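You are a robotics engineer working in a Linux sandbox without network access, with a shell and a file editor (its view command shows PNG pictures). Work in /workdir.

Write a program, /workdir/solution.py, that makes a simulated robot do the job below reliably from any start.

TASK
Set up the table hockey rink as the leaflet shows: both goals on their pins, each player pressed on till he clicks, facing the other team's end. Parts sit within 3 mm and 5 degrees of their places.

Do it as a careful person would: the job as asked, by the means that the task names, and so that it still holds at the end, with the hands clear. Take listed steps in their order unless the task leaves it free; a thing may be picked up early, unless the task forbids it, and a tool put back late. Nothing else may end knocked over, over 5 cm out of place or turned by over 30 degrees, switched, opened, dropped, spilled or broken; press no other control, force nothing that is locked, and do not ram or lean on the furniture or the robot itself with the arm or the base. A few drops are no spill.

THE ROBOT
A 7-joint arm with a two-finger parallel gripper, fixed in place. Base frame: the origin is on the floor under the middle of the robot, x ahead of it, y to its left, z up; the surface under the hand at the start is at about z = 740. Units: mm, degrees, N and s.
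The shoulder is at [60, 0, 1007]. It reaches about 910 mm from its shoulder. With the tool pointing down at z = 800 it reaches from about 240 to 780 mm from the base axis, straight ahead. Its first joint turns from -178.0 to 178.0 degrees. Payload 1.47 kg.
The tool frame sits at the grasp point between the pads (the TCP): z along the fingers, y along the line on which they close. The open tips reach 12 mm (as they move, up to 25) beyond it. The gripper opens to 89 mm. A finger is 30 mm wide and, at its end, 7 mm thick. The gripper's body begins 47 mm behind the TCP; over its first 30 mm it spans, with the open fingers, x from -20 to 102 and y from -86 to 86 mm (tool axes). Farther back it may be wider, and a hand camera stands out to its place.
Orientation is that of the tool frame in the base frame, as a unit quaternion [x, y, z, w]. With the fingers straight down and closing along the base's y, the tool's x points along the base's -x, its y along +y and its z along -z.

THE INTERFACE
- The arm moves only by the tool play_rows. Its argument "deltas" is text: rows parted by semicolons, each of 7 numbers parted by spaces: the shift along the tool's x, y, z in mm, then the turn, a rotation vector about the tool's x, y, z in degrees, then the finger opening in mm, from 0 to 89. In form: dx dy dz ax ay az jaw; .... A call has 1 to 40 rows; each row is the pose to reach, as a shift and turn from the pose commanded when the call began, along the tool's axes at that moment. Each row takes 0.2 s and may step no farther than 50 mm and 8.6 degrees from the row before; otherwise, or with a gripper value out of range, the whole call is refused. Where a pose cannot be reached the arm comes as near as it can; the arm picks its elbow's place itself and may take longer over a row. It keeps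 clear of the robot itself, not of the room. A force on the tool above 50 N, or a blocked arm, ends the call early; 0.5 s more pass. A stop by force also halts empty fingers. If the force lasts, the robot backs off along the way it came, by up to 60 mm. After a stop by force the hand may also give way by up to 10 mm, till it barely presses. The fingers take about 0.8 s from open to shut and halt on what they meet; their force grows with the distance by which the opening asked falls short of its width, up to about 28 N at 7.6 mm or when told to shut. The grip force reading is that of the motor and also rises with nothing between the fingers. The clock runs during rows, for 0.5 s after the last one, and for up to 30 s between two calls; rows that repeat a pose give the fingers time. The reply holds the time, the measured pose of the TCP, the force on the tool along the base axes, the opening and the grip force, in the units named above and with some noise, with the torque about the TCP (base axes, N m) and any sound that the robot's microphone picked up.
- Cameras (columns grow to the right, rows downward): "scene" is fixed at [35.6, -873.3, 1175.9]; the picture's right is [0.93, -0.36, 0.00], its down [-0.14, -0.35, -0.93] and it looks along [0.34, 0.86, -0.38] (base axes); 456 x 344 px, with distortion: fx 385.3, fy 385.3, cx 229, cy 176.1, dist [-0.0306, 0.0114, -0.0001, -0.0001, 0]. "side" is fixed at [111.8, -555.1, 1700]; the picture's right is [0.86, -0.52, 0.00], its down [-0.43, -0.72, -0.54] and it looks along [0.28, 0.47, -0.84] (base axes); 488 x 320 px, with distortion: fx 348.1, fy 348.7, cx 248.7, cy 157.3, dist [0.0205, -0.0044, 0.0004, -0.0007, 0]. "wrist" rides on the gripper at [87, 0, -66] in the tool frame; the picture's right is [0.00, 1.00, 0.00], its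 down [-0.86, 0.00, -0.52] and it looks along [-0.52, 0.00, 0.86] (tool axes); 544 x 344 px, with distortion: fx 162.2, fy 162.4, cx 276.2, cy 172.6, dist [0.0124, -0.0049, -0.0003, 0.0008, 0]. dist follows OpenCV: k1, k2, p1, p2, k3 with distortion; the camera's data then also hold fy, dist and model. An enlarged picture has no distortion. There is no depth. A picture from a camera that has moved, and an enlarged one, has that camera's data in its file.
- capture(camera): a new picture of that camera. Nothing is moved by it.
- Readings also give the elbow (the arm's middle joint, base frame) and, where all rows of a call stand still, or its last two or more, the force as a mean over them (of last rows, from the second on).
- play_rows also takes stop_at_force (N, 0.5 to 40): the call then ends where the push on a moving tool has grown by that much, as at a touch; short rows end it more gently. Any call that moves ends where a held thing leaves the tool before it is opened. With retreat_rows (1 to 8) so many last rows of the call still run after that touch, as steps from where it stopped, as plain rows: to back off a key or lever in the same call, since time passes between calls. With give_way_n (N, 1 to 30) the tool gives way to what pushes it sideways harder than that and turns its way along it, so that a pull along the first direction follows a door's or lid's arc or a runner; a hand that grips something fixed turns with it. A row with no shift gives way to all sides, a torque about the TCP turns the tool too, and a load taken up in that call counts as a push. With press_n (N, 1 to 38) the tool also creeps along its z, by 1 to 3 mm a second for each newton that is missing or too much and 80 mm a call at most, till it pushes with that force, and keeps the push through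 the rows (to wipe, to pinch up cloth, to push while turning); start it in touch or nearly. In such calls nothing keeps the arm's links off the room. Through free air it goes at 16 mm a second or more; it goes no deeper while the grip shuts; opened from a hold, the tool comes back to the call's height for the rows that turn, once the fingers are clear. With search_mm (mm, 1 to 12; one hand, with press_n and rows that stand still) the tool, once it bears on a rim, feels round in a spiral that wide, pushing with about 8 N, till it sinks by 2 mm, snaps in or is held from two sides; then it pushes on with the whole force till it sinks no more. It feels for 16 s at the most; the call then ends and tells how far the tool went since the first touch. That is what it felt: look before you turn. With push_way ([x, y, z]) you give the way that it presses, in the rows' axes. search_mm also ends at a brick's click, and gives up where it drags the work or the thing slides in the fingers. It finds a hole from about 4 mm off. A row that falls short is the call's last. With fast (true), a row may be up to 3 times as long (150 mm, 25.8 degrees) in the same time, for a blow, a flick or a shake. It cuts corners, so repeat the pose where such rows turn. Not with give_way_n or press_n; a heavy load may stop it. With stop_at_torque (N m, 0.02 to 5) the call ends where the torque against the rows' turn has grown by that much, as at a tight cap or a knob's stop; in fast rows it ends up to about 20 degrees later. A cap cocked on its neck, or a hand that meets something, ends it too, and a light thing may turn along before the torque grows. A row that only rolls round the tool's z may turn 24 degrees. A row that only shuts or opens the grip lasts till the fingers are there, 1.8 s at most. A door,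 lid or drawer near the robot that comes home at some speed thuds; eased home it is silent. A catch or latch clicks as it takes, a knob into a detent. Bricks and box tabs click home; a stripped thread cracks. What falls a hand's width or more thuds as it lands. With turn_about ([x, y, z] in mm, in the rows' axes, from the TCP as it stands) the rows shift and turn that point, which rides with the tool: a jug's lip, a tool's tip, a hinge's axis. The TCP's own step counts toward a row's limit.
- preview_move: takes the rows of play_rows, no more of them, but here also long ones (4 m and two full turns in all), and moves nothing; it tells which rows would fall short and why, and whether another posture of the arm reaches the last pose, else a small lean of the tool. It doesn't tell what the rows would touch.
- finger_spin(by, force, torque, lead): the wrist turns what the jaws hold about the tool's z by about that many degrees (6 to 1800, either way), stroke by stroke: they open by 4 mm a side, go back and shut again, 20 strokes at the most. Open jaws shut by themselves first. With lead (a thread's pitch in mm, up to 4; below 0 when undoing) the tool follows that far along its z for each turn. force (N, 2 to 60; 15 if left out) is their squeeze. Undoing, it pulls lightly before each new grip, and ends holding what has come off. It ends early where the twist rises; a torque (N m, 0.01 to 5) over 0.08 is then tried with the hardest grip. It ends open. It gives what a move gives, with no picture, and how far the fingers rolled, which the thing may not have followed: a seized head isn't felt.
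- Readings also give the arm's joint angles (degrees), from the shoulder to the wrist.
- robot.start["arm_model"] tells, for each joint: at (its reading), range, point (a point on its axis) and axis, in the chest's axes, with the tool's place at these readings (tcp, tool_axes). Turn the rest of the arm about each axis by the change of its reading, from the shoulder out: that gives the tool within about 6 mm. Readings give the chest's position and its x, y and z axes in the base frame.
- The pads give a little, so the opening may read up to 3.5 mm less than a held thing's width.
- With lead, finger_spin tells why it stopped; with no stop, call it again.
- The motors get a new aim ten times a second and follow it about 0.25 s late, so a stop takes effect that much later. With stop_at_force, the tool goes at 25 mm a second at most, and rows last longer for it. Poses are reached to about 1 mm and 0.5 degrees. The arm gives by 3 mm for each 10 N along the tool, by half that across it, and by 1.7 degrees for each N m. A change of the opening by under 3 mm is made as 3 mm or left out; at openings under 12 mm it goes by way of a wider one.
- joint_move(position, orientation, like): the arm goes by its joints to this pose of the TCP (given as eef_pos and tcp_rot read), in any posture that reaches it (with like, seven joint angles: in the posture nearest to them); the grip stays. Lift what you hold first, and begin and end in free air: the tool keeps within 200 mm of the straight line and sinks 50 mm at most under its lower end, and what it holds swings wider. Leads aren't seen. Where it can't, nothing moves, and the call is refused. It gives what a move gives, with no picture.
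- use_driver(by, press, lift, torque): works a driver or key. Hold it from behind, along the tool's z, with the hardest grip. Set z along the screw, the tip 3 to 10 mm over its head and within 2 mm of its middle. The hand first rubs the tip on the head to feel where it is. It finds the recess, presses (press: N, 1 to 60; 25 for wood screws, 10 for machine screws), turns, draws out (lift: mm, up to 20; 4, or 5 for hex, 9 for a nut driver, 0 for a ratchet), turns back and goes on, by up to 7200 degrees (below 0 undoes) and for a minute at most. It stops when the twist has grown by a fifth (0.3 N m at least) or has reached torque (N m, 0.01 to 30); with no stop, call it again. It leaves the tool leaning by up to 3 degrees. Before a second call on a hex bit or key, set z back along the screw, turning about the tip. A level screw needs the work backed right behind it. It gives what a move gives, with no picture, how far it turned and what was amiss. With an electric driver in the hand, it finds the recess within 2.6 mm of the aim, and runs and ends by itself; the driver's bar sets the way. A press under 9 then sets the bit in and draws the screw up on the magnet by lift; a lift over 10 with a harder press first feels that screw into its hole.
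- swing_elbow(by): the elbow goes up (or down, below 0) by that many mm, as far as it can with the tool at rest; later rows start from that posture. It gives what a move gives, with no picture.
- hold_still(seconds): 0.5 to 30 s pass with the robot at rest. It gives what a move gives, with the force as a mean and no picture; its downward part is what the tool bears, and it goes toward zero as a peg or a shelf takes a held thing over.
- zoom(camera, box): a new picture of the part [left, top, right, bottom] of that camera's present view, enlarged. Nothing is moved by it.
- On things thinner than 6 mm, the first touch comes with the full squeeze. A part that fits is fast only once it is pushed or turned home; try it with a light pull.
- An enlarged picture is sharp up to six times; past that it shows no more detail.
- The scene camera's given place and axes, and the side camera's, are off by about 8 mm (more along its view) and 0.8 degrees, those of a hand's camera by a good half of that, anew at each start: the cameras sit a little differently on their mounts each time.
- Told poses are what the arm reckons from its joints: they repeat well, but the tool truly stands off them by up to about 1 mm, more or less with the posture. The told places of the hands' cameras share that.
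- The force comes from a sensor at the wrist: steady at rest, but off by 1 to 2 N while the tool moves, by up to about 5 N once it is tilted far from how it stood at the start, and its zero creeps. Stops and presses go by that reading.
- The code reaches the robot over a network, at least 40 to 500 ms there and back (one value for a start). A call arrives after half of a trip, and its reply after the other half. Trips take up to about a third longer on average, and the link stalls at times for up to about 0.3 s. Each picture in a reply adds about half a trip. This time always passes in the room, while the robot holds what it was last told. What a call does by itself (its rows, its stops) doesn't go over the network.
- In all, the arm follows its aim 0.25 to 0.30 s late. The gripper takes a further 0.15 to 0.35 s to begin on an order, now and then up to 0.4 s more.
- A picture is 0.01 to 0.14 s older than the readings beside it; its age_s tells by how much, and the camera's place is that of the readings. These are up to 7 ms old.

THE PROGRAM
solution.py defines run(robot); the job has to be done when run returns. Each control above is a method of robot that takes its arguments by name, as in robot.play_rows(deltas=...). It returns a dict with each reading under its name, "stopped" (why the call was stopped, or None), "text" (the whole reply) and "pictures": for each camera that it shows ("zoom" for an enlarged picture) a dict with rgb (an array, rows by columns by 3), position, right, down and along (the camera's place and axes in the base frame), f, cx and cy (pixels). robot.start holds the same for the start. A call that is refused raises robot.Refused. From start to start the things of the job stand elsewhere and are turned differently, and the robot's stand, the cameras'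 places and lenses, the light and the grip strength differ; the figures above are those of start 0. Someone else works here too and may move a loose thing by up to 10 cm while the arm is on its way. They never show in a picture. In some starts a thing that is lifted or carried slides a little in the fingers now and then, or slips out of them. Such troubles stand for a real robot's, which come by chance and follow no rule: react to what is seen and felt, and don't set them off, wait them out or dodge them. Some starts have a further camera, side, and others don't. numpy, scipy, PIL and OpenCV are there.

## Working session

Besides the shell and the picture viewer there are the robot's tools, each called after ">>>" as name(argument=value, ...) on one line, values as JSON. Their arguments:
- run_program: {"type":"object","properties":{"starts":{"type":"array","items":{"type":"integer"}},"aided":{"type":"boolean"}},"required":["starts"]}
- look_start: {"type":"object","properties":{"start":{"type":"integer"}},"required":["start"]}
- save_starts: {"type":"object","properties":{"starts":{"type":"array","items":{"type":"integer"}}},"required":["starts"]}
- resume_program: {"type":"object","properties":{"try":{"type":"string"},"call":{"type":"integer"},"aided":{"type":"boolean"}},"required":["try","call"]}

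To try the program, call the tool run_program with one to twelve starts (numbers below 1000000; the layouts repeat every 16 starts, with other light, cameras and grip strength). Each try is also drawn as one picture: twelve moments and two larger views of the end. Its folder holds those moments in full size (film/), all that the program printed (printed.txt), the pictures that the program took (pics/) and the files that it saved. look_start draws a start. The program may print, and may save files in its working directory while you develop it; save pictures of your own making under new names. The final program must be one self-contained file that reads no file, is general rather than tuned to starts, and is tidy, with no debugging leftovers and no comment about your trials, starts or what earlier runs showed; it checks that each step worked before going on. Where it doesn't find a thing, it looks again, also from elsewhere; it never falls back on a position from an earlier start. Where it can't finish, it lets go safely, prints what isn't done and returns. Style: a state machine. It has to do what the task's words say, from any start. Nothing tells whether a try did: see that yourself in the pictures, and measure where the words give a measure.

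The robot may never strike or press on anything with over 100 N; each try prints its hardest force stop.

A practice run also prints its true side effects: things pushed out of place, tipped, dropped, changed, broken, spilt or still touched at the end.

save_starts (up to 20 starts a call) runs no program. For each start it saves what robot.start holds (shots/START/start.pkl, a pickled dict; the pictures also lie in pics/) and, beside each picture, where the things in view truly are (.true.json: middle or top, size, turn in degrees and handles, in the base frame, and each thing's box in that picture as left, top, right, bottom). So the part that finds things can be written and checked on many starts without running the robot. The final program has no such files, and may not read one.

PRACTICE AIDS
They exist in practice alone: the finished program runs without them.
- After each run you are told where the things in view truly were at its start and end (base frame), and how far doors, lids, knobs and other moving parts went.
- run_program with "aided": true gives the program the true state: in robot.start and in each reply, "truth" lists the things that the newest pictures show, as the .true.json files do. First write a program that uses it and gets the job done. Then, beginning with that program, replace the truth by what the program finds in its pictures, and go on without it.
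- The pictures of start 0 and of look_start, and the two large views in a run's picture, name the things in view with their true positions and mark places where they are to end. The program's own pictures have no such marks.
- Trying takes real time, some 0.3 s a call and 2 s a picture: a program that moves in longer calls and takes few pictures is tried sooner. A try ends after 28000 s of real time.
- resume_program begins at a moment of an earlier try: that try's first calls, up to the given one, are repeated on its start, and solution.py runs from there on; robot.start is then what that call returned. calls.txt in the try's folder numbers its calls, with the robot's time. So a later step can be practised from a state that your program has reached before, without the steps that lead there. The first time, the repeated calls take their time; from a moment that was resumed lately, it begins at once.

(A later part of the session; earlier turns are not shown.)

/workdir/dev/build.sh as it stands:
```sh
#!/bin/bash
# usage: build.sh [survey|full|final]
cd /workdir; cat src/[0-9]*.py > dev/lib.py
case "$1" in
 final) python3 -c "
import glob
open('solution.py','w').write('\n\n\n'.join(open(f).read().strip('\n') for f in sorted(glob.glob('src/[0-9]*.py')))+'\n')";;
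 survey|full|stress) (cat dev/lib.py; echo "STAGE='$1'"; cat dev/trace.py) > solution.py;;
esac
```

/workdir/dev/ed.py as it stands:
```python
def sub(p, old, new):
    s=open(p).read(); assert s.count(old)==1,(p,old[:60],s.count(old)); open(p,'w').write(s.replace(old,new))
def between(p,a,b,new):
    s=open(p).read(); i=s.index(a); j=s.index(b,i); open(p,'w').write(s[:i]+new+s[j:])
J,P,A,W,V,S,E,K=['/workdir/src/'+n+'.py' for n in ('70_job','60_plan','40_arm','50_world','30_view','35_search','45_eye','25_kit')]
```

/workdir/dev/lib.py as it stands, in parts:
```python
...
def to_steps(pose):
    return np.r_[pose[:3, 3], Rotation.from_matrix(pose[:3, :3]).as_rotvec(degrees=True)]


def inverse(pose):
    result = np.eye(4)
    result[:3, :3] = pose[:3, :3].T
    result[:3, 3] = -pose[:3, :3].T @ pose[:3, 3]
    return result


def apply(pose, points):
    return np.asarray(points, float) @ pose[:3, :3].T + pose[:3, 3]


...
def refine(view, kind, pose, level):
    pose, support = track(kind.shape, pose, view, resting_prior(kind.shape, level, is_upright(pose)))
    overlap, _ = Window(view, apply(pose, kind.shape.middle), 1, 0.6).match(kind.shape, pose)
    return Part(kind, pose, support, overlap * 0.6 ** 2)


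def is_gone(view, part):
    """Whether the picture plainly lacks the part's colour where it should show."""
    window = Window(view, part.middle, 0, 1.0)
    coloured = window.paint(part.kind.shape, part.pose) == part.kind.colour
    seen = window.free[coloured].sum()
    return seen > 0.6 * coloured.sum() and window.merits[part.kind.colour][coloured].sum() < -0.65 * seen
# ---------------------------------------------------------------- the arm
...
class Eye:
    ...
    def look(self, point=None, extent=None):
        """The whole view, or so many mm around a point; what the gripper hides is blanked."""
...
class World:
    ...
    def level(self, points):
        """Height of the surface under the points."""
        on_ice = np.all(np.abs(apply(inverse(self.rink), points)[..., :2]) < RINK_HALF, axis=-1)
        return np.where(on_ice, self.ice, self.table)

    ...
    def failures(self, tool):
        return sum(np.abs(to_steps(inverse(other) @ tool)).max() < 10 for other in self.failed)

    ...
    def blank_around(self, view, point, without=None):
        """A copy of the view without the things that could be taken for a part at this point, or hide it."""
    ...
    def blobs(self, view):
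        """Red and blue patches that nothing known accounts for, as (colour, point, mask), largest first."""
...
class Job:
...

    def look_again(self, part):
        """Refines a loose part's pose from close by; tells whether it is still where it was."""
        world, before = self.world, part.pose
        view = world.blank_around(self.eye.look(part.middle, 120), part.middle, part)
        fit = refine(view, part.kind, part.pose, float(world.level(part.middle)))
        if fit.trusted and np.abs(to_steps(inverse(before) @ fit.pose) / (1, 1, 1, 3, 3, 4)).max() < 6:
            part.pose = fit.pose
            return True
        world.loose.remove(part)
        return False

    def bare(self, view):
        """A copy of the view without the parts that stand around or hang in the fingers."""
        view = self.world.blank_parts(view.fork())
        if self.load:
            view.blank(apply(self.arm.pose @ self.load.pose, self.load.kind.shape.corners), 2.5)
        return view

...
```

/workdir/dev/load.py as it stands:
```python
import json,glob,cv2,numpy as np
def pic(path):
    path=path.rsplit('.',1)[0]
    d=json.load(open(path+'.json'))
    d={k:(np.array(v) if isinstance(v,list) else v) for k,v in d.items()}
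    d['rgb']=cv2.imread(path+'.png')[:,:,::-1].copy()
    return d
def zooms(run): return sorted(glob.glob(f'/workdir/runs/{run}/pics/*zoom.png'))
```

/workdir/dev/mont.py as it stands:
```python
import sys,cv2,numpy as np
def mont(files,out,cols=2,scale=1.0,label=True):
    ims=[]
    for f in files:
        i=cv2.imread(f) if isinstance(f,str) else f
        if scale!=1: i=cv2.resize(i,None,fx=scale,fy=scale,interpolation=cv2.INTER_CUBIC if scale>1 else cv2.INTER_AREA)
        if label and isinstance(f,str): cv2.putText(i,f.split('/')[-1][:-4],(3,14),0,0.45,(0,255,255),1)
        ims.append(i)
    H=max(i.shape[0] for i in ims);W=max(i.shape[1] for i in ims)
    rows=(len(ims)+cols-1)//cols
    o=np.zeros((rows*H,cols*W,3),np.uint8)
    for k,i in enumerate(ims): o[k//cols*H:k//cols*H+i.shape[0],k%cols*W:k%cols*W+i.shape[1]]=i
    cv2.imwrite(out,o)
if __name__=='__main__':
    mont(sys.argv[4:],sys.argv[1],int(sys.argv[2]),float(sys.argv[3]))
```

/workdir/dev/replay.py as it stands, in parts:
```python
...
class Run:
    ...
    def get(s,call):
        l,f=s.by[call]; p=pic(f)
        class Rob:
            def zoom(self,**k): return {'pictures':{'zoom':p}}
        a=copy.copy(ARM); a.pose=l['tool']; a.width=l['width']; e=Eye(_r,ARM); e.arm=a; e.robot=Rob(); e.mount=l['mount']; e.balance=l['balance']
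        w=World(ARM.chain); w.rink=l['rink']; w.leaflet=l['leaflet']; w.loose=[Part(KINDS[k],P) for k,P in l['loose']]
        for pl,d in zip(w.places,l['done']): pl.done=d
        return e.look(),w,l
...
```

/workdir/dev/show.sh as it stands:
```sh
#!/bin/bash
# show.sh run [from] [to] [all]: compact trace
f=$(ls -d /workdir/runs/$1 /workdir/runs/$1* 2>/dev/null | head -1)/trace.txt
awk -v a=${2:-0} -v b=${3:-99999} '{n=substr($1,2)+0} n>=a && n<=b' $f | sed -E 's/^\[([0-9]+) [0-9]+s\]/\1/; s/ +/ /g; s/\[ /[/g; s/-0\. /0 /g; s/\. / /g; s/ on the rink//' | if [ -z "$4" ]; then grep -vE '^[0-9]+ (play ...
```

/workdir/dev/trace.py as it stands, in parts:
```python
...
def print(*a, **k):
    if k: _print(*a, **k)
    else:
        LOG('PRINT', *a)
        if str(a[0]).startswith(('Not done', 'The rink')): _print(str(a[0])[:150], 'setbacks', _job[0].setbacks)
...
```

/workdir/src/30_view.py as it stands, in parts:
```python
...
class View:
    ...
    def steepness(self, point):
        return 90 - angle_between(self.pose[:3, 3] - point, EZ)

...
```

View /workdir/v/a.png

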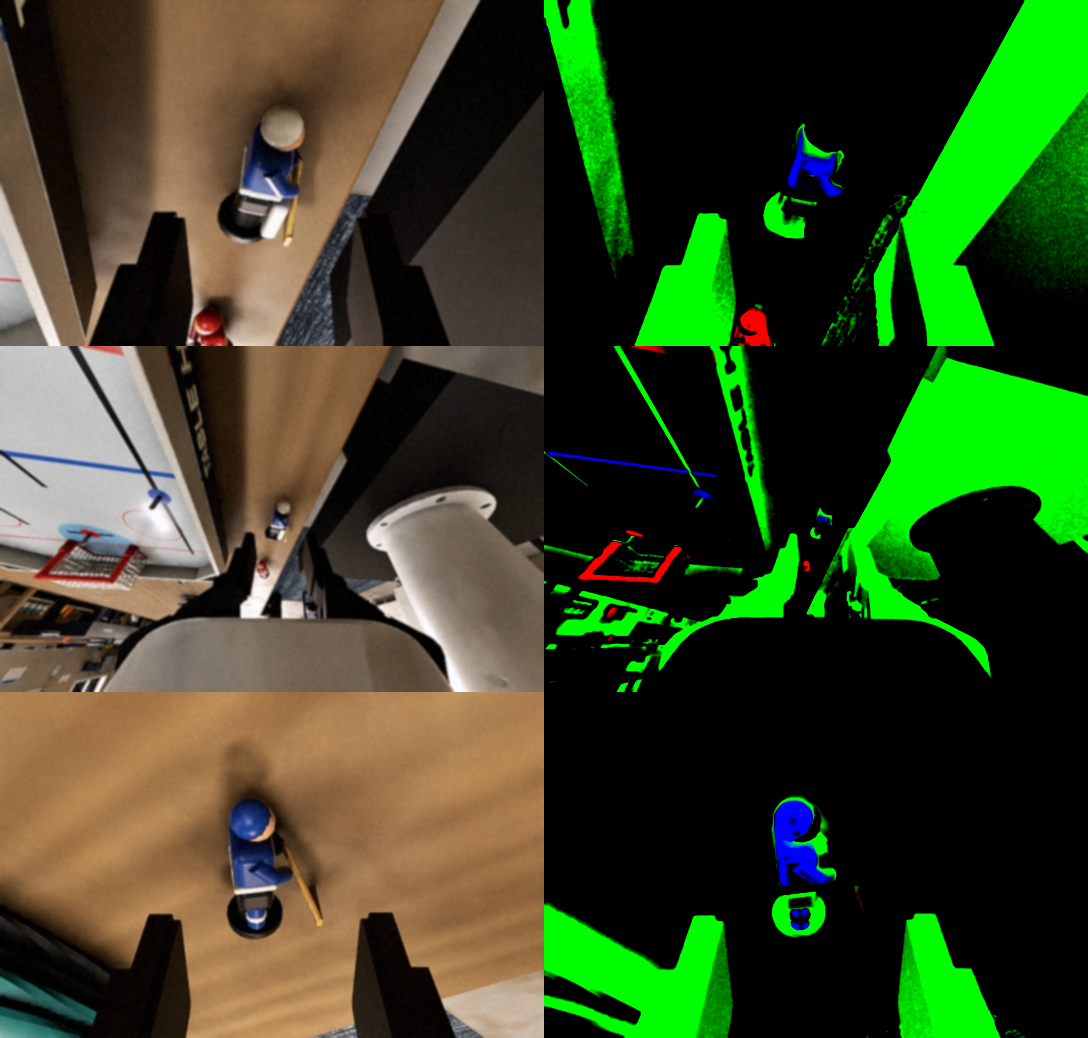

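```bash
cd /workdir/dev && python3 - <<'EOF'
from ed import *
sub(S,"< -0.65 * seen","< -0.85 * seen")
between(J,"    def look_again(","    def bare(",'''    def look_again(self, part):
        """Refines a loose part's pose from close by; tells whether it is still where it was.

        If this view has been too poor before, it is enough that the part is not plainly gone."""
        world = self.world
        view = world.blank_around(self.eye.look(part.middle, 120), part.middle, part)
        fit = refine(view, part.kind, part.pose, float(world.level(part.middle)))
        change = np.abs(to_steps(inverse(part.pose) @ fit.pose) / (1, 1, 1, 3, 3, 4)).max()
        if (fit.trusted or fit.support > 0.5) and change < 6:
            part.pose = fit.pose
        elif not world.failures(self.grasp.tool) or is_gone(view, part):
            world.failed.append(self.grasp.tool)
            world.loose.remove(part)
        return part in world.loose

''')
EOF
./build.sh full; cd ..; python3 -c "import solution"; rm -f trace.txt
```

```text
(no output)
```

>>> run_program(starts=[9,33,34,35,36,37,38,39,40,42,43,44])

```text
start 9: the program ran to its end; ended at 1202 s after 622 calls; force stops 0; side effects: none; picture: runs/017_start9/film.png
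truly, at the start (base frame, mm): table hockey rink middle [579.0, 162.0, 767.0], turned 89.0 degrees; hockey goal middle [726.0, 534.0, 762.0], turned -107.0 degrees; hockey goal middle [704.0, -195.0, 762.0], turned 22.0 degrees; red hockey goalie middle [364.0, -68.0, 752.0], turned 87.0 degrees; red hockey skater middle [383.0, 272.0, 754.0], turned 18.0 degrees; red hockey skater middle [374.0, 347.0, 754.0], turned -79.0 degrees; red hockey skater middle [495.0, -200.0, 754.0], turned 122.0 degrees; blue hockey goalie middle [548.0, 577.0, 752.0], turned -8.0 degrees; blue hockey skater middle [417.0, -220.0, 751.0], turned -132.0 degrees; blue hockey skater middle [354.0, 46.0, 751.0], turned 149.0 degrees; blue hockey skater middle [379.0, 462.0, 751.0], turned 104.0 degrees
truly, at the end (base frame, mm): table hockey rink middle [579.0, 162.0, 767.0], turned 89.0 degrees; hockey goal middle [583.0, 357.0, 796.0], turned -91.0 degrees; hockey goal middle [575.0, -34.0, 796.0], turned 89.0 degrees; red hockey goalie middle [576.0, 8.0, 806.0], turned 88.0 degrees; red hockey skater middle [593.0, 134.0, 806.0], turned 89.0 degrees; red hockey skater middle [527.0, 85.0, 806.0], turned 89.0 degrees; red hockey skater middle [483.0, 256.0, 806.0], turned 90.0 degrees; blue hockey goalie middle [582.0, 316.0, 806.0], turned 87.0 degrees; blue hockey skater middle [565.0, 190.0, 806.0], turned 89.0 degrees; blue hockey skater middle [631.0, 239.0, 806.0], turned 89.0 degrees; blue hockey skater middle [675.0, 68.0, 806.0], turned 89.0 degrees; leaflet middle [857.0, 179.0, 873.0], turned -92.0 degrees
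The rink is set up. setbacks 1

start 33: the program ran to its end; ended at 1139 s after 655 calls; force stops 0; side effects: none; picture: runs/017_start33/film.png
truly, at the start (base frame, mm): table hockey rink middle [572.0, 12.0, 767.0], turned -93.0 degrees; hockey goal middle [702.0, 375.0, 762.0], turned 85.0 degrees; hockey goal middle [667.0, -360.0, 762.0], turned -163.0 degrees; red hockey goalie middle [604.0, -362.0, 752.0], turned 167.0 degrees; red hockey skater middle [376.0, 98.0, 754.0], turned -75.0 degrees; red hockey skater middle [377.0, 258.0, 754.0], turned -101.0 degrees; red hockey skater middle [371.0, -212.0, 754.0], turned -100.0 degrees; blue hockey goalie middle [458.0, 373.0, 752.0], turned -140.0 degrees; blue hockey skater middle [461.0, -377.0, 751.0], turned -41.0 degrees; blue hockey skater middle [360.0, -26.0, 751.0], turned 122.0 degrees; blue hockey skater middle [344.0, 447.0, 751.0], turned 31.0 degrees
truly, at the end (base frame, mm): table hockey rink middle [572.0, 12.0, 767.0], turned -93.0 degrees; hockey goal middle [583.0, 208.0, 796.0], turned -93.0 degrees; hockey goal middle [562.0, -183.0, 796.0], turned 87.0 degrees; red hockey goalie middle [581.0, 167.0, 806.0], turned -95.0 degrees; red hockey skater middle [627.0, 87.0, 806.0], turned -93.0 degrees; red hockey skater middle [559.0, 41.0, 806.0], turned -93.0 degrees; red hockey skater middle [665.0, -85.0, 806.0], turned -93.0 degrees; blue hockey goalie middle [564.0, -142.0, 806.0], turned -93.0 degrees; blue hockey skater middle [586.0, -16.0, 806.0], turned -92.0 degrees; blue hockey skater middle [479.0, 110.0, 806.0], turned -92.0 degrees; blue hockey skater middle [518.0, -63.0, 806.0], turned -92.0 degrees; leaflet middle [882.0, -32.0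, 873.0], turned -89.0 degrees
The rink is set up. setbacks 0

start 34: the program ran to its end; ended at 1098 s after 644 calls; force stops 0; side effects: none; picture: runs/017_start34/film.png
truly, at the start (base frame, mm): table hockey rink middle [536.0, 161.0, 767.0], turned -88.0 degrees; hockey goal middle [610.0, 663.0, 762.0], turned 7.0 degrees; hockey goal middle [726.0, -225.0, 762.0], turned 73.0 degrees; red hockey goalie middle [443.0, -188.0, 752.0], turned 53.0 degrees; red hockey skater middle [395.0, 635.0, 754.0], turned -152.0 degrees; red hockey skater middle [496.0, 637.0, 754.0], turned -44.0 degrees; red hockey skater middle [527.0, -221.0, 754.0], turned 169.0 degrees; blue hockey goalie middle [354.0, 491.0, 752.0], turned -96.0 degrees; blue hockey skater middle [340.0, 81.0, 751.0], turned -164.0 degrees; blue hockey skater middle [318.0, -29.0, 751.0], turned 122.0 degrees; blue hockey skater middle [373.0, 557.0, 751.0], turned 59.0 degrees
truly, at the end (base frame, mm): table hockey rink middle [536.0, 161.0, 767.0], turned -88.0 degrees; hockey goal middle [530.0, 356.0, 796.0], turned -88.0 degrees; hockey goal middle [542.0, -34.0, 796.0], turned 92.0 degrees; red hockey goalie middle [531.0, 316.0, 806.0], turned -90.0 degrees; red hockey skater middle [584.0, 241.0, 806.0], turned -88.0 degrees; red hockey skater middle [637.0, 72.0, 806.0], turned -88.0 degrees; red hockey skater middle [520.0, 189.0, 806.0], turned -88.0 degrees; blue hockey goalie middle [541.0, 7.0, 806.0], turned -87.0 degrees; blue hockey skater middle [488.0, 82.0, 806.0], turned -86.0 degrees; blue hockey skater middle [435.0, 250.0, 806.0], turned -87.0 degrees; blue hockey skater middle [551.0, 134.0, 806.0], turned -86.0 degrees; leaflet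 middle [860.0, 219.0, 873.0], turned -92.0 degrees
The rink is set up. setbacks 0

start 35: the program ran to its end; ended at 1014 s after 547 calls; force stops 0; side effects: none; picture: runs/017_start35/film.png
truly, at the start (base frame, mm): table hockey rink middle [446.0, -114.0, 767.0], turned -90.0 degrees; hockey goal middle [486.0, 331.0, 762.0], turned 41.0 degrees; hockey goal middle [602.0, -501.0, 762.0], turned -166.0 degrees; red hockey goalie middle [432.0, -489.0, 752.0], turned 177.0 degrees; red hockey skater middle [587.0, 246.0, 754.0], turned -107.0 degrees; red hockey skater middle [256.0, 168.0, 754.0], turned 11.0 degrees; red hockey skater middle [228.0, -515.0, 754.0], turned -47.0 degrees; blue hockey goalie middle [242.0, 13.0, 752.0], turned -4.0 degrees; blue hockey skater middle [334.0, -513.0, 751.0], turned -103.0 degrees; blue hockey skater middle [267.0, -400.0, 751.0], turned -77.0 degrees; blue hockey skater middle [405.0, 246.0, 751.0], turned -26.0 degrees
truly, at the end (base frame, mm): table hockey rink middle [446.0, -114.0, 767.0], turned -90.0 degrees; hockey goal middle [446.0, -309.0, 796.0], turned 90.0 degrees; hockey goal middle [446.0, 82.0, 796.0], turned -90.0 degrees; red hockey goalie middle [446.0, 41.0, 806.0], turned -91.0 degrees; red hockey skater middle [544.0, -206.0, 806.0], turned -89.0 degrees; red hockey skater middle [496.0, -36.0, 806.0], turned -90.0 degrees; red hockey skater middle [431.0, -86.0, 806.0], turned -90.0 degrees; blue hockey goalie middle [446.0, -268.0, 806.0], turned -89.0 degrees; blue hockey skater middle [396.0, -191.0, 806.0], turned -89.0 degrees; blue hockey skater middle [461.0, -141.0, 806.0], turned -90.0 degrees; blue hockey skater middle [348.0, -21.0, 806.0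], turned -90.0 degrees; leaflet middle [754.0, -237.0, 873.0], turned -91.0 degrees
The rink is set up. setbacks 0

start 36: the program ran to its end; ended at 1347 s after 591 calls; force stops 0; side effects: none; picture: runs/017_start36/film.png
truly, at the start (base frame, mm): table hockey rink middle [490.0, -44.0, 767.0], turned -89.0 degrees; hockey goal middle [473.0, 294.0, 762.0], turned -79.0 degrees; hockey goal middle [655.0, -447.0, 762.0], turned 81.0 degrees; red hockey goalie middle [306.0, -228.0, 752.0], turned -96.0 degrees; red hockey skater middle [287.0, 139.0, 754.0], turned -20.0 degrees; red hockey skater middle [285.0, 310.0, 754.0], turned -70.0 degrees; red hockey skater middle [379.0, -386.0, 754.0], turned -82.0 degrees; blue hockey goalie middle [405.0, 441.0, 752.0], turned -6.0 degrees; blue hockey skater middle [303.0, -311.0, 751.0], turned 108.0 degrees; blue hockey skater middle [504.0, -437.0, 751.0], turned 39.0 degrees; blue hockey skater middle [330.0, 416.0, 751.0], turned -105.0 degrees; leaflet middle [805.0, -79.0, 873.0], turned -93.0 degrees
truly, at the end (base frame, mm): table hockey rink middle [490.0, -44.0, 767.0], turned -89.0 degrees; hockey goal middle [486.0, 151.0, 796.0], turned -89.0 degrees; hockey goal middle [495.0, -240.0, 796.0], turned 91.0 degrees; red hockey goalie middle [487.0, 110.0, 806.0], turned -88.0 degrees; red hockey skater middle [591.0, -134.0, 806.0], turned -88.0 degrees; red hockey skater middle [475.0, -17.0, 806.0], turned -89.0 degrees; red hockey skater middle [539.0, 35.0, 806.0], turned -88.0 degrees; blue hockey goalie middle [493.0, -199.0, 806.0], turned -86.0 degrees; blue hockey skater middle [442.0, -123.0, 806.0], turned -88.0 degrees; blue hockey skater middle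 [506.0, -72.0, 806.0], turned -87.0 degrees; blue hockey skater middle [390.0, 46.0, 806.0], turned -87.0 degrees; leaflet middle [805.0, -79.0, 873.0], turned -93.0 degrees
The rink is set up. setbacks 0

start 37: the program ran to its end; ended at 1286 s after 618 calls; force stops 0; side effects: none; picture: runs/017_start37/film.png
truly, at the start (base frame, mm): table hockey rink middle [503.0, 93.0, 767.0], turned -92.0 degrees; hockey goal middle [615.0, 478.0, 762.0], turned -49.0 degrees; hockey goal middle [495.0, -296.0, 762.0], turned -89.0 degrees; red hockey goalie middle [349.0, -377.0, 752.0], turned 96.0 degrees; red hockey skater middle [384.0, 572.0, 754.0], turned 125.0 degrees; red hockey skater middle [459.0, 465.0, 754.0], turned -21.0 degrees; red hockey skater middle [608.0, -271.0, 754.0], turned 108.0 degrees; blue hockey goalie middle [318.0, 378.0, 752.0], turned 166.0 degrees; blue hockey skater middle [315.0, -282.0, 751.0], turned -25.0 degrees; blue hockey skater middle [410.0, -241.0, 751.0], turned -97.0 degrees; blue hockey skater middle [307.0, 265.0, 751.0], turned -36.0 degrees
truly, at the end (base frame, mm): table hockey rink middle [503.0, 93.0, 767.0], turned -92.0 degrees; hockey goal middle [510.0, 289.0, 796.0], turned -92.0 degrees; hockey goal middle [496.0, -102.0, 796.0], turned 88.0 degrees; red hockey goalie middle [509.0, 248.0, 806.0], turned -93.0 degrees; red hockey skater middle [556.0, 169.0, 806.0], turned -91.0 degrees; red hockey skater middle [598.0, -2.0, 806.0], turned -92.0 degrees; red hockey skater middle [489.0, 122.0, 806.0], turned -93.0 degrees; blue hockey goalie middle [497.0, -61.0, 806.0], turned -91.0 degrees; blue hockey skater middle [450.0, 17.0, 806.0], turned -91.0 degrees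; blue hockey skater middle [517.0, 65.0, 806.0], turned -92.0 degrees; blue hockey skater middle [408.0, 189.0, 806.0], turned -92.0 degrees; leaflet middle [795.0, 125.0, 873.0], turned -89.0 degrees
The rink is set up. setbacks 0

start 38: the program ran to its end; ended at 1412 s after 717 calls; force stops 0; side effects: none; picture: runs/017_start38/film.png
truly, at the start (base frame, mm): table hockey rink middle [392.0, 357.0, 767.0], turned -45.0 degrees; hockey goal middle [329.0, 771.0, 762.0], turned -48.0 degrees; hockey goal middle [737.0, 164.0, 762.0], turned 109.0 degrees; red hockey goalie middle [570.0, 17.0, 752.0], turned 6.0 degrees; red hockey skater middle [90.0, 586.0, 754.0], turned -165.0 degrees; red hockey skater middle [143.0, 682.0, 754.0], turned 6.0 degrees; red hockey skater middle [654.0, 104.0, 754.0], turned 66.0 degrees; blue hockey goalie middle [162.0, 332.0, 752.0], turned -128.0 degrees; blue hockey skater middle [466.0, 19.0, 751.0], turned -34.0 degrees; blue hockey skater middle [621.0, 33.0, 751.0], turned 134.0 degrees; blue hockey skater middle [-2.0, 490.0, 751.0], turned 131.0 degrees
truly, at the end (base frame, mm): table hockey rink middle [393.0, 357.0, 767.0], turned -45.0 degrees; hockey goal middle [254.0, 495.0, 796.0], turned -45.0 degrees; hockey goal middle [531.0, 219.0, 796.0], turned 135.0 degrees; red hockey goalie middle [283.0, 466.0, 806.0], turned -46.0 degrees; red hockey skater middle [373.0, 448.0, 806.0], turned -45.0 degrees; red hockey skater middle [527.0, 361.0, 806.0], turned -44.0 degrees; red hockey skater middle [362.0, 366.0, 806.0], turned -46.0 degrees; blue hockey goalie middle [502.0, 248.0, 806.0], turned -43.0 degrees; blue hockey skater middle [258.0, 353.0, 806.0], turned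 -44.0 degrees; blue hockey skater middle [423.0, 348.0, 806.0], turned -44.0 degrees; blue hockey skater middle [412.0, 266.0, 806.0], turned -43.0 degrees; leaflet middle [639.0, 595.0, 873.0], turned -47.0 degrees
The rink is set up. setbacks 0

start 39: the program ran to its end; ended at 1077 s after 588 calls; force stops 0; side effects: none; picture: runs/017_start39/film.png
truly, at the start (base frame, mm): table hockey rink middle [397.0, 401.0, 767.0], turned -47.0 degrees; hockey goal middle [54.0, 572.0, 762.0], turned -96.0 degrees; hockey goal middle [692.0, 183.0, 762.0], turned -52.0 degrees; red hockey goalie middle [424.0, 88.0, 752.0], turned 162.0 degrees; red hockey skater middle [-23.0, 644.0, 754.0], turned 96.0 degrees; red hockey skater middle [-61.0, 561.0, 754.0], turned 134.0 degrees; red hockey skater middle [505.0, -12.0, 754.0], turned -17.0 degrees; blue hockey goalie middle [194.0, 675.0, 752.0], turned -70.0 degrees; blue hockey skater middle [606.0, -68.0, 751.0], turned -131.0 degrees; blue hockey skater middle [602.0, 42.0, 751.0], turned 157.0 degrees; blue hockey skater middle [151.0, 631.0, 751.0], turned -48.0 degrees
truly, at the end (base frame, mm): table hockey rink middle [397.0, 401.0, 767.0], turned -47.0 degrees; hockey goal middle [263.0, 544.0, 796.0], turned -47.0 degrees; hockey goal middle [531.0, 259.0, 796.0], turned 133.0 degrees; red hockey goalie middle [291.0, 514.0, 806.0], turned -47.0 degrees; red hockey skater middle [380.0, 492.0, 806.0], turned -47.0 degrees; red hockey skater middle [531.0, 401.0, 806.0], turned -47.0 degrees; red hockey skater middle [367.0, 411.0, 806.0], turned -47.0 degrees; blue hockey goalie middle [502.0, 288.0, 806.0], turned -45.0 degrees; blue hockey skater middle [427.0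, 391.0, 806.0], turned -46.0 degrees; blue hockey skater middle [262.0, 401.0, 806.0], turned -46.0 degrees; blue hockey skater middle [414.0, 310.0, 806.0], turned -47.0 degrees; leaflet middle [627.0, 615.0, 873.0], turned -42.0 degrees
The rink is set up. setbacks 0

start 40: the program did not end by itself; ended at 366 s after 219 calls; force stops 0; side effects: none; picture: runs/017_start40/film.png
truly, at the start (base frame, mm): table hockey rink middle [449.0, 295.0, 767.0], turned -42.0 degrees; hockey goal middle [336.0, 682.0, 762.0], turned 105.0 degrees; hockey goal middle [852.0, 105.0, 762.0], turned 130.0 degrees; red hockey goalie middle [704.0, 286.0, 752.0], turned -2.0 degrees; red hockey skater middle [178.0, 285.0, 754.0], turned -64.0 degrees; red hockey skater middle [192.0, 656.0, 754.0], turned -85.0 degrees; red hockey skater middle [655.0, -33.0, 754.0], turned 154.0 degrees; blue hockey goalie middle [73.0, 483.0, 752.0], turned 42.0 degrees; blue hockey skater middle [786.0, 13.0, 751.0], turned -160.0 degrees; blue hockey skater middle [588.0, -82.0, 751.0], turned 64.0 degrees; blue hockey skater middle [81.0, 585.0, 751.0], turned 96.0 degrees
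truly, at the end (base frame, mm): table hockey rink middle [448.0, 295.0, 767.0], turned -42.0 degrees; hockey goal middle [304.0, 427.0, 796.0], turned -42.0 degrees; hockey goal middle [592.0, 163.0, 796.0], turned 138.0 degrees; red hockey goalie middle [334.0, 399.0, 806.0], turned -43.0 degrees; red hockey skater middle [178.0, 285.0, 754.0], turned -64.0 degrees; red hockey skater middle [192.0, 656.0, 754.0], turned -85.0 degrees; red hockey skater middle [655.0, -33.0, 754.0], turned 154.0 degrees; blue hockey goalie middle [73.0, 483.0, 752.0], turned 42.0 degrees; blue hockey skater middle [786.0, 13.0, 751.0], turned -160.0 degrees; blue hockey skater middle [588.0, -82.0, 751.0], turned 64.0 degrees; blue hockey skater middle [81.0, 585.0, 751.0], turned 96.0 degrees; folded teal ski shirt middle [-47.0, 745.0, 779.0], turned -44.0 degrees; folded grey ski shirt middle [-36.0, 752.0, 753.0], turned -46.0 degrees

start 42: the program ran to its end; ended at 1363 s after 657 calls; force stops 0; side effects: none; picture: runs/017_start42/film.png
truly, at the start (base frame, mm): table hockey rink middle [438.0, 315.0, 767.0], turned -43.0 degrees; hockey goal middle [169.0, 704.0, 762.0], turned 132.0 degrees; hockey goal middle [814.0, 252.0, 762.0], turned 102.0 degrees; red hockey goalie middle [663.0, 9.0, 752.0], turned 75.0 degrees; red hockey skater middle [153.0, 532.0, 754.0], turned 40.0 degrees; red hockey skater middle [373.0, 773.0, 754.0], turned -26.0 degrees; red hockey skater middle [576.0, -49.0, 754.0], turned 44.0 degrees; blue hockey goalie middle [55.0, 543.0, 752.0], turned -110.0 degrees; blue hockey skater middle [757.0, 133.0, 751.0], turned 142.0 degrees; blue hockey skater middle [411.0, 55.0, 751.0], turned 66.0 degrees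; blue hockey skater middle [231.0, 606.0, 751.0], turned 128.0 degrees
truly, at the end (base frame, mm): table hockey rink middle [438.0, 315.0, 767.0], turned -43.0 degrees; hockey goal middle [582.0, 182.0, 796.0], turned 137.0 degrees; hockey goal middle [294.0, 447.0, 796.0], turned -43.0 degrees; red hockey goalie middle [325.0, 419.0, 806.0], turned -43.0 degrees; red hockey skater middle [408.0, 323.0, 806.0], turned -43.0 degrees; red hockey skater middle [415.0, 404.0, 806.0], turned -43.0 degrees; red hockey skater middle [572.0, 324.0, 806.0], turned -42.0 degrees; blue hockey goalie middle [552.0, 210.0, 806.0], turned -43.0 degrees; blue hockey skater middle [461.0, 225.0, 806.0], turned -41.0 degrees; blue hockey skater middle [304.0, 305.0, 806.0], turned -43.0 degrees; blue hockey skater middle [469.0, 307.0, 806.0], turned -41.0 degrees; leaflet middle [641.0, 566.0, 873.0], turned -43.0 degrees
The rink is set up. setbacks 0

start 43: the program ran to its end; ended at 1127 s after 641 calls; force stops 0; side effects: none; picture: runs/017_start43/film.png
truly, at the start (base frame, mm): table hockey rink middle [509.0, -72.0, 767.0], turned -90.0 degrees; hockey goal middle [776.0, 236.0, 762.0], turned 152.0 degrees; hockey goal middle [595.0, -440.0, 762.0], turned 19.0 degrees; red hockey goalie middle [373.0, -520.0, 752.0], turned 118.0 degrees; red hockey skater middle [665.0, 306.0, 754.0], turned 167.0 degrees; red hockey skater middle [337.0, 295.0, 754.0], turned -90.0 degrees; red hockey skater middle [298.0, -255.0, 754.0], turned -102.0 degrees; blue hockey goalie middle [299.0, 218.0, 752.0], turned 62.0 degrees; blue hockey skater middle [473.0, -445.0, 751.0], turned 75.0 degrees; blue hockey skater middle [317.0, -359.0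, 751.0], turned -16.0 degrees; blue hockey skater middle [569.0, 425.0, 751.0], turned 130.0 degrees
truly, at the end (base frame, mm): table hockey rink middle [509.0, -72.0, 767.0], turned -90.0 degrees; hockey goal middle [508.0, 123.0, 796.0], turned -90.0 degrees; hockey goal middle [509.0, -268.0, 796.0], turned 90.0 degrees; red hockey goalie middle [508.0, 82.0, 806.0], turned -90.0 degrees; red hockey skater middle [494.0, -45.0, 806.0], turned -89.0 degrees; red hockey skater middle [607.0, -164.0, 806.0], turned -89.0 degrees; red hockey skater middle [559.0, 6.0, 806.0], turned -89.0 degrees; blue hockey goalie middle [509.0, -227.0, 806.0], turned -91.0 degrees; blue hockey skater middle [410.0, 19.0, 806.0], turned -88.0 degrees; blue hockey skater middle [459.0, -150.0, 806.0], turned -90.0 degrees; blue hockey skater middle [523.0, -100.0, 806.0], turned -89.0 degrees; leaflet middle [798.0, -45.0, 873.0], turned -84.0 degrees
The rink is set up. setbacks 1

start 44: the program ran to its end; ended at 1194 s after 638 calls; force stops 0; side effects: none; picture: runs/017_start44/film.png
truly, at the start (base frame, mm): table hockey rink middle [470.0, 22.0, 767.0], turned -91.0 degrees; hockey goal middle [455.0, 468.0, 762.0], turned 46.0 degrees; hockey goal middle [422.0, -381.0, 762.0], turned -21.0 degrees; red hockey goalie middle [500.0, -378.0, 752.0], turned 78.0 degrees; red hockey skater middle [452.0, 358.0, 754.0], turned 92.0 degrees; red hockey skater middle [361.0, 372.0, 754.0], turned 117.0 degrees; red hockey skater middle [314.0, -395.0, 754.0], turned 155.0 degrees; blue hockey goalie middle [275.0, 361.0, 752.0], turned -71.0 degrees; blue hockey skater middle [258.0, -190.0, 751.0], turned 66.0 degrees; blue hockey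 skater middle [249.0, -387.0, 751.0], turned 68.0 degrees; blue hockey skater middle [275.0, 536.0, 751.0], turned 78.0 degrees; leaflet middle [756.0, 106.0, 873.0], turned -96.0 degrees
truly, at the end (base frame, mm): table hockey rink middle [470.0, 22.0, 767.0], turned -91.0 degrees; hockey goal middle [473.0, 218.0, 796.0], turned -91.0 degrees; hockey goal middle [467.0, -173.0, 796.0], turned 89.0 degrees; red hockey goalie middle [473.0, 176.0, 806.0], turned -92.0 degrees; red hockey skater middle [456.0, 50.0, 806.0], turned -91.0 degrees; red hockey skater middle [567.0, -71.0, 806.0], turned -90.0 degrees; red hockey skater middle [522.0, 99.0, 806.0], turned -91.0 degrees; blue hockey goalie middle [468.0, -132.0, 806.0], turned -90.0 degrees; blue hockey skater middle [419.0, -55.0, 806.0], turned -90.0 degrees; blue hockey skater middle [373.0, 116.0, 806.0], turned -90.0 degrees; blue hockey skater middle [485.0, -6.0, 806.0], turned -90.0 degrees; leaflet middle [756.0, 106.0, 873.0], turned -96.0 degrees
The rink is set up. setbacks 0
```

```bash
cd /workdir; tail -30 runs/017_start40/printed.txt; dev/show.sh 017_start40 195 230 all | tail -30; tail -3 runs/017_start40/calls.txt | cut -c1-400; grep -hE 'SETBACK|look_again False|leave_stuck|RETIRE' runs/017*/trace.txt | head -30; grep -c LOCATE runs/017*/trace.txt
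```

```text
195 play_ [331.6 400.4 830.7] w 24.4 F [-0.3 -1 19.3] q [30, 14, 26, 126, -11, 40, 106] 
196 play_ [331.4 400.4 830.9] w 24.4 F [2.1 1.3 -0.1] q [30, 14, 26, 126, -11, 40, 107] 
197 play_ [331.4 400.4 830.9] w 42.0 F [0.3 0.3 0.2] q [30, 14, 26, 126, -11, 40, 107] 
198 play_ [330.3 399.7 875.9] w 42.0 F [-0.2 0.1 0.1] q [30, 9, 27, 124, -6, 47, 104] 
198 == inspect
199 fit inspect [-0.8 -0.5 0.9 -0.1 -0.3 0 ] 0.82
199 == press_on_head
200 play_ [330.5 401.9 881.6] w 0.0 F [-0.1 0.1 0.2] q [30, 10, 27, 121, -6, 51, 103] 
201 play_ [330.5 401.8 881.5] w 0.0 F [-0.1 0.2 0.1] q [30, 10, 27, 121, -6, 51, 103] 
202 play_ [332.9 401.8 869.5] w 0.0 F [0 0.3 0.2] q [30, 11, 27, 122, -7, 48, 104] 
203 play_ [331.1 401.2 869.5] w 0.0 F [-0.1 0.2 0.2] q [30, 11, 27, 122, -6, 48, 103] 
204 play_ [331.8 401.3 862.9] w 0.0 F [-0.3 0.4 0.8] q [30, 12, 27, 122, -7, 47, 104] TOUCH 
205 play_ [331.8 401.4 862.6] w 0.0 F [-0.2 -0.1 4.4] q [30, 12, 27, 122, -7, 47, 104] 
206 play_ [331.7 401.5 862.5] w 0.0 F [0 -0.3 7.6] q [30, 12, 27, 123, -7, 47, 104] 
207 play_ [331.7 401.5 862.1] w 0.0 F [-0.6 -0.4 10.8] q [30, 12, 27, 123, -7, 46, 104] 
208 play_ [331.6 401.7 862 ] w 0.0 F [-0.5 -1 14.2] q [30, 11, 27, 123, -7, 46, 104] 
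209 play_ [331.9 401.4 861.9] w 0.0 F [-1.3 -1.1 18.9] q [30, 11, 27, 123, -7, 46, 104] 
210 play_ [332 401.3 861.9] w 0.0 F [-1 -0.4 22 ] q [30, 11, 27, 123, -7, 46, 104] 
211 play_ [332.3 402.2 861.6] w 0.0 F [-0.5 -0.5 25.9] q [30, 11, 27, 124, -7, 45, 104] 
212 play_ [331.4 401 861 ] w 0.0 F [-1.1 -1 28.9] q [30, 11, 27, 124, -7, 45, 104] ['heard: snap']
213 play_ [331.8 401.3 861.6] w 0.0 F [0.2 0.2 1.3] q [30, 12, 27, 122, -7, 47, 104] 
214 play_ [331 401.1 881.4] w 0.0 F [-0.1 0.4 0 ] q [30, 10, 27, 121, -6, 50, 103] 
215 play_ [331 401.1 881.3] w 41.6 F [-0.1 0.3 -0.1] q [30, 10, 27, 121, -6, 50, 103] 
215 == inspect
216 fit inspect [-0.3 0 0.2 -0.1 -0.2 -0.1] 0.83
216 PRINT red goalie at (-158, 0): set
216 == choose
216 == approach blue goalie at (158, -0) stand up tw-135 lean20 op36 c0.0
217 play_ [95.7 456.1 822.3] w 35.6 F [0 0.3 -0.3] q [41, 8, 42, 141, 26, 22, 106] 
218 look_again True [-0.3 0.1 -0.5 0.6 0.1 1.5]
217 366.1 s play_rows
218 366.2 s zoom
219 366.4 s zoom
[466 809s] RETIRE [-111.1  -31.9  149.2  120.6  -41.1   77.7  138.8]
[27 54s] RETIRE [-115.1   29.4  162.8  153.   -15.    37.6   12.3]
[265 600s] RETIRE [ 134.3  -70.3 -148.4   54.1   20.3  110.1 -126. ]
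[23 39s] RETIRE [-81.9 -36.7 151.8  79.2  21.4  50.6 -11.4]
[24 42s] RETIRE [-55.2 -26.6 121.4 103.5  32.   47.5 -20.6]
[315 676s] look_again False [0. 0. 0. 0. 0. 0.]
[451 953s] RETIRE [ 145.9  -44.2 -135.1  111.5   25.2   78.  -140.9]
[22 34s] RETIRE [-87.3 -23.7 109.1 113.7  34.1  44.1 -23. ]
[68 119s] look_again False [0. 0. 0. 0. 0. 0.]
[365 651s] SETBACK in set_down the part has slipped out
[26 47s] RETIRE [-72.5  29.4 127.5 143.2 -36.9  42.   27.2]
[544 1022s] RETIRE [-44.1 -14.4 107.9 156.9 -74.3  57.7 152.2]
[371 723s] look_again False [0. 0. 0. 0. 0. 0.]
[429 824s] RETIRE [ 15.1  -9.1  -0.2 155.1 -10.8  42.  -35.2]
[432 833s] SETBACK in set_down there is no free way
[568 1106s] RETIRE [-92.7 -62.  148.2  79.5 -39.3  87.9 121.1]
runs/017_start33/trace.txt:1
runs/017_start34/trace.txt:1
runs/017_start35/trace.txt:1
runs/017_start36/trace.txt:4
runs/017_start37/trace.txt:3
runs/017_start38/trace.txt:3
runs/017_start39/trace.txt:1
runs/017_start40/trace.txt:0
runs/017_start42/trace.txt:2
runs/017_start43/trace.txt:1
runs/017_start44/trace.txt:1
runs/017_start9/trace.txt:3
```

```bash
cd /workdir && ls -la runs/017_start40 | head -20; cat runs/017_start40/printed.txt | tail; tail -4 runs/017_start40/trace.txt | cut -c1-250; ls runs/017_start40/pics | tail -3; ls -la --time-style=full-iso runs/017_start40/trace.txt runs/017_start40/looks.pkl runs/017_start39/trace.txt runs/017_start42/trace.txt
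```

```text
total 2472
drwxr-xr-x  4 agent agent    4096 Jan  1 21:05 .
drwxr-xr-x 54 agent agent    4096 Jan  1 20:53 ..
-rw-r--r--  1 agent agent    4313 Jan  1  1970 calls.txt
drwxr-xr-x  2 agent agent    4096 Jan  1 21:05 film
-rw-r--r--  1 agent agent 1790039 Jan  1  1970 film.png
-rw-r--r--  1 agent agent   24124 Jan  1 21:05 looks.pkl
drwxr-xr-x  2 agent agent    4096 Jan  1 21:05 pics
-rw-r--r--  1 agent agent       0 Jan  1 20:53 printed.txt
-rw-r--r--  1 agent agent   93406 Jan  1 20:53 solution.py
-rw-r--r--  1 agent agent  563813 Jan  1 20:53 start.pkl
-rw-r--r--  1 agent agent   22697 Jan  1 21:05 trace.txt
[216 362s] == choose
[216 362s] == approach blue goalie at (158, -0) on the rink stand up tw-135 lean20 op36 c0.0
[217 366s]     play_ [ 95.7 456.1 822.3] w 35.6 F [-0.   0.3 -0.3] q [41, 8, 42, 141, 26, 22, 106]  
[218 366s] look_again True [-0.3  0.1 -0.5  0.6  0.1  1.5]
253_zoom.png
254_zoom.json
254_zoom.png
-rw-r--r-- 1 agent agent 61402 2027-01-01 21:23:56.021717225 +0000 runs/017_start39/trace.txt
-rw-r--r-- 1 agent agent 24124 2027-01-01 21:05:17.513743892 +0000 runs/017_start40/looks.pkl
-rw-r--r-- 1 agent agent 22697 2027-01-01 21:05:16.373743844 +0000 runs/017_start40/trace.txt
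-rw-r--r-- 1 agent agent 68434 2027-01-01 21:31:18.888285098 +0000 runs/017_start42/trace.txt
```

```bash
cd /workdir/dev && cat > t1.py <<'EOF'
from replay import *
import time,faulthandler,resource
faulthandler.dump_traceback_later(40,exit=True)
r=Run('017_start40'); v,w,l=r.get(219)
print(l['unclear'])
for part in w.loose:
    t=time.time(); print(part.kind.name,part.middle,v.steepness(part.middle),end=' ')
    if v.steepness(part.middle)>=45:
        print(apply(inverse(v.pose),part.middle),flush=True); print(is_gone(w.blank_around(v,part.middle,part),part),time.time()-t,resource.getrusage(0).ru_maxrss)
    else: print()
for k in range(20):
    b=w.blobs(v)
    if not b: break
    print(b[0][0],b[0][1],b[0][2].sum()); v.free[b[0][2]]=0
EOF
python3 t1.py
```

```text
[]
red skater [191.9 655.3 754.2] 19.710549084736485 
blue skater [ 80.4 584.8 751.5] 24.81032546065363 
red skater [177.3 285.1 754.2] 46.36910643918181 [  50.6 -128.1    0.2]bash:  6613 Killed                     python3 t1.py
```

```bash
cd /workdir && grep -lE 'look_again False' runs/017*/trace.txt; dev/show.sh 017_start9 366 445 | cut -c1-200
```

```text
runs/017_start42/trace.txt
runs/017_start43/trace.txt
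runs/017_start9/trace.txt
367 play_ [513.3 188.7 831.3] w 22.4 F [-0.8 0 2 ] q [52, 51, -11, 83, -38, 98, 143] TOUCH 
369 == choose
369 == approach red skater at (85, 98) seat tw-3 lean0 op42 c0.0
371 look_again False [0 0 0 0 0 0.]
374 identify [499.4 177.2 788.9] red skater [508.7 171.2 806.4] up[0.0, 0.0, 1.0] x[1.0, -0.02, -0.0] s0.82 o336 OK 2.2s
374 scan 4 loose []
374 == choose
374 == approach red skater at (85, 98) seat tw-22 lean0 op42 c0.0
376 look_again True [-0.1 0.1 0 0 -0.2 -0.4]
377 scan 4 loose []
377 == take red skater at (85, 98) seat tw-23 lean0 op42 c0.0
382 trial lift -0.1
384 load 0.74 [0.8 0.2 -0.6 0.4 -0.8 -0.2] w 24.3
384 == carry_to_pins
386 fit fit_rink [0 -0.8 0 0 0 0 ] 0.23
387 load 0.72 [-0.3 0.5 0.4 0 0.4 -0.2] w 24.3
387 == seat
389 load 0.69 [-0.7 0 0.9 -0.1 0.6 -0.1] w 24.3
389 fit aim [0.7 -1 0 0 0 0 ] 0.59
389 aim [0.7 -1 0 0 0 0 ] held [-0.5 1.2 22.2 0.1 -0.7 0.2]
391 play_ [482.6 251.3 831.9] w 24.3 F [-0.5 0.2 0.7] q [26, 15, 5, 123, -2, 42, -56] TOUCH 
391 == press_in_grip
402 == inspect
403 fit inspect [-1.5 -0.4 -0.1 0.2 -0.2 0.6] 0.82
403 == press_on_head
407 play_ [483.2 249.8 862.7] w 0.0 F [-0.7 0.1 0.5] q [25, 12, 6, 121, -2, 47, -57] TOUCH 
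419 == inspect
420 fit inspect [-1.1 -0.2 -0.9 0.2 -0.1 0.4] 0.85
420 PRINT red skater at (85, 98): set
420 == choose
420 == approach blue skater at (35, 15) stand up tw48 lean10 op40 c0.7
422 look_again True [0.2 -0.4 -0.3 -0.3 0 0.1]
423 scan 3 loose []
423 == take blue skater at (35, 15) stand up tw48 lean10 op40 c0.7
427 trial lift -0.0
429 load 0.46 [-1.8 3.1 1.2 2.7 -0.9 6.7] w 21.7
429 == set_down
429 RETIRE [15.1 -9.1 -0.2 155.1 -10.8 42 -35.2]
432 PRINT set_down: there is no free way
432 SETBACK in set_down there is no free way
432 == recover
434 load 0.6 [1.1 0.3 -0.9 1.8 0.2 0.1] w 21.7
434 == set_down
437 fit fit_rink [-0.5 -3.4 0 0 0 0 ] 0.37
437 LOCATE
440 fit fit_rink [-0.4 0 0 0 0 0 ] 0.68
443 load 0.47 [-1.5 0.3 2.4 -0.8 0.5 0.5] w 21.3
```

```bash
cd /workdir && dev/show.sh 017_start43 355 385 | cut -c1-200; echo; dev/show.sh 017_start43 60 75 | cut -c1-200;  for s in 38 42 37 36; do grep -A3 -B6 'look_again False' runs/017_start$s/trace.txt | grep -v play_ | cut -c1-200; done
```

```text
357 look_again True [1.2 0.2 -1.5 0.3 -0.3 -0.3]
358 scan 4 loose []
358 == take red skater at (85, 98) stand up tw131 lean20 op40 c0.0
362 trial lift -0.2
364 load 0.42 [-0.7 -0.8 0.9 -2.3 -2.3 -2.6] w 21.1
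364 == set_down
365 PRINT set_down: the part has slipped out
365 SETBACK in set_down the part has slipped out
365 == recover
370 identify [358.7 255.8 755.2] red skater [346.6 264.6 752.7] up[0.98, -0.2, 0.03] x[0.2, 0.98, -0.03] s0.73 o569 OK 1.9s
370 scan 4 loose []
370 == choose
370 == approach red skater at (85, 98) stand up tw-52 lean20 op40 c0.0
372 look_again True [0 0.9 -0.8 -0.1 0.1 -1.1]
373 scan 4 loose []
373 == take red skater at (85, 98) stand up tw-52 lean20 op40 c0.0
377 trial lift -0.1
379 load 0.55 [-0.3 -2.3 0.3 -2.6 -0.7 -2.4] w 21.1
379 == set_down
381 fit fit_rink [0.9 1 0 0 0 -0.1] 0.5
382 load 0.56 [0.6 0.2 1.7 -1.7 -0.3 0.4] w 21.1
385 play_ [570.9 -100.4 823 ] w 21.1 F [-0.3 0.1 0.2] q [-38, 52, 6, 81, 46, 97, -137] TOUCH 

65 == inspect
66 fit inspect [0.1 -0.1 -0.4 -0.1 -0.3 0.6] 0.87
66 PRINT goal at (180, -0): set
66 == choose
66 == approach goal at (-180, 0) bring nearer tw-47 lean45 op88 c10.2
68 look_again False [0 0 0 0 0 0.]
71 identify [860.7 241.6 755.2] goal [861.8 233.5 763.4] up[-0.0, 0.0, 1.0] x[-0.91, 0.42, -0.0] s0.89 o2380 OK 1.9s
71 scan 9 loose []
71 == choose
71 == approach goal at (-180, 0) bring nearer tw-41 lean60 op88 c11.0
73 look_again True [0 0.9 0 0 0 -0.3]
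74 scan 9 loose []
74 == take goal at (-180, 0) bring nearer tw-42 lean60 op88 c11.0
[311 667s] == choose
[311 667s] == approach red skater at (85, 98) on the rink seat tw9 lean0 op42 c0.0
[315 676s] look_again False [0. 0. 0. 0. 0. 0.]
[318 680s] identify [528.9 284.8 788.8] red skater [537.5 286.9 806.3] up[0.0, 0.0, 1.0] x[0.91, 0.42, -0.0] s0.84 o342 OK 1.6s
[318 680s] scan 5 loose []
```

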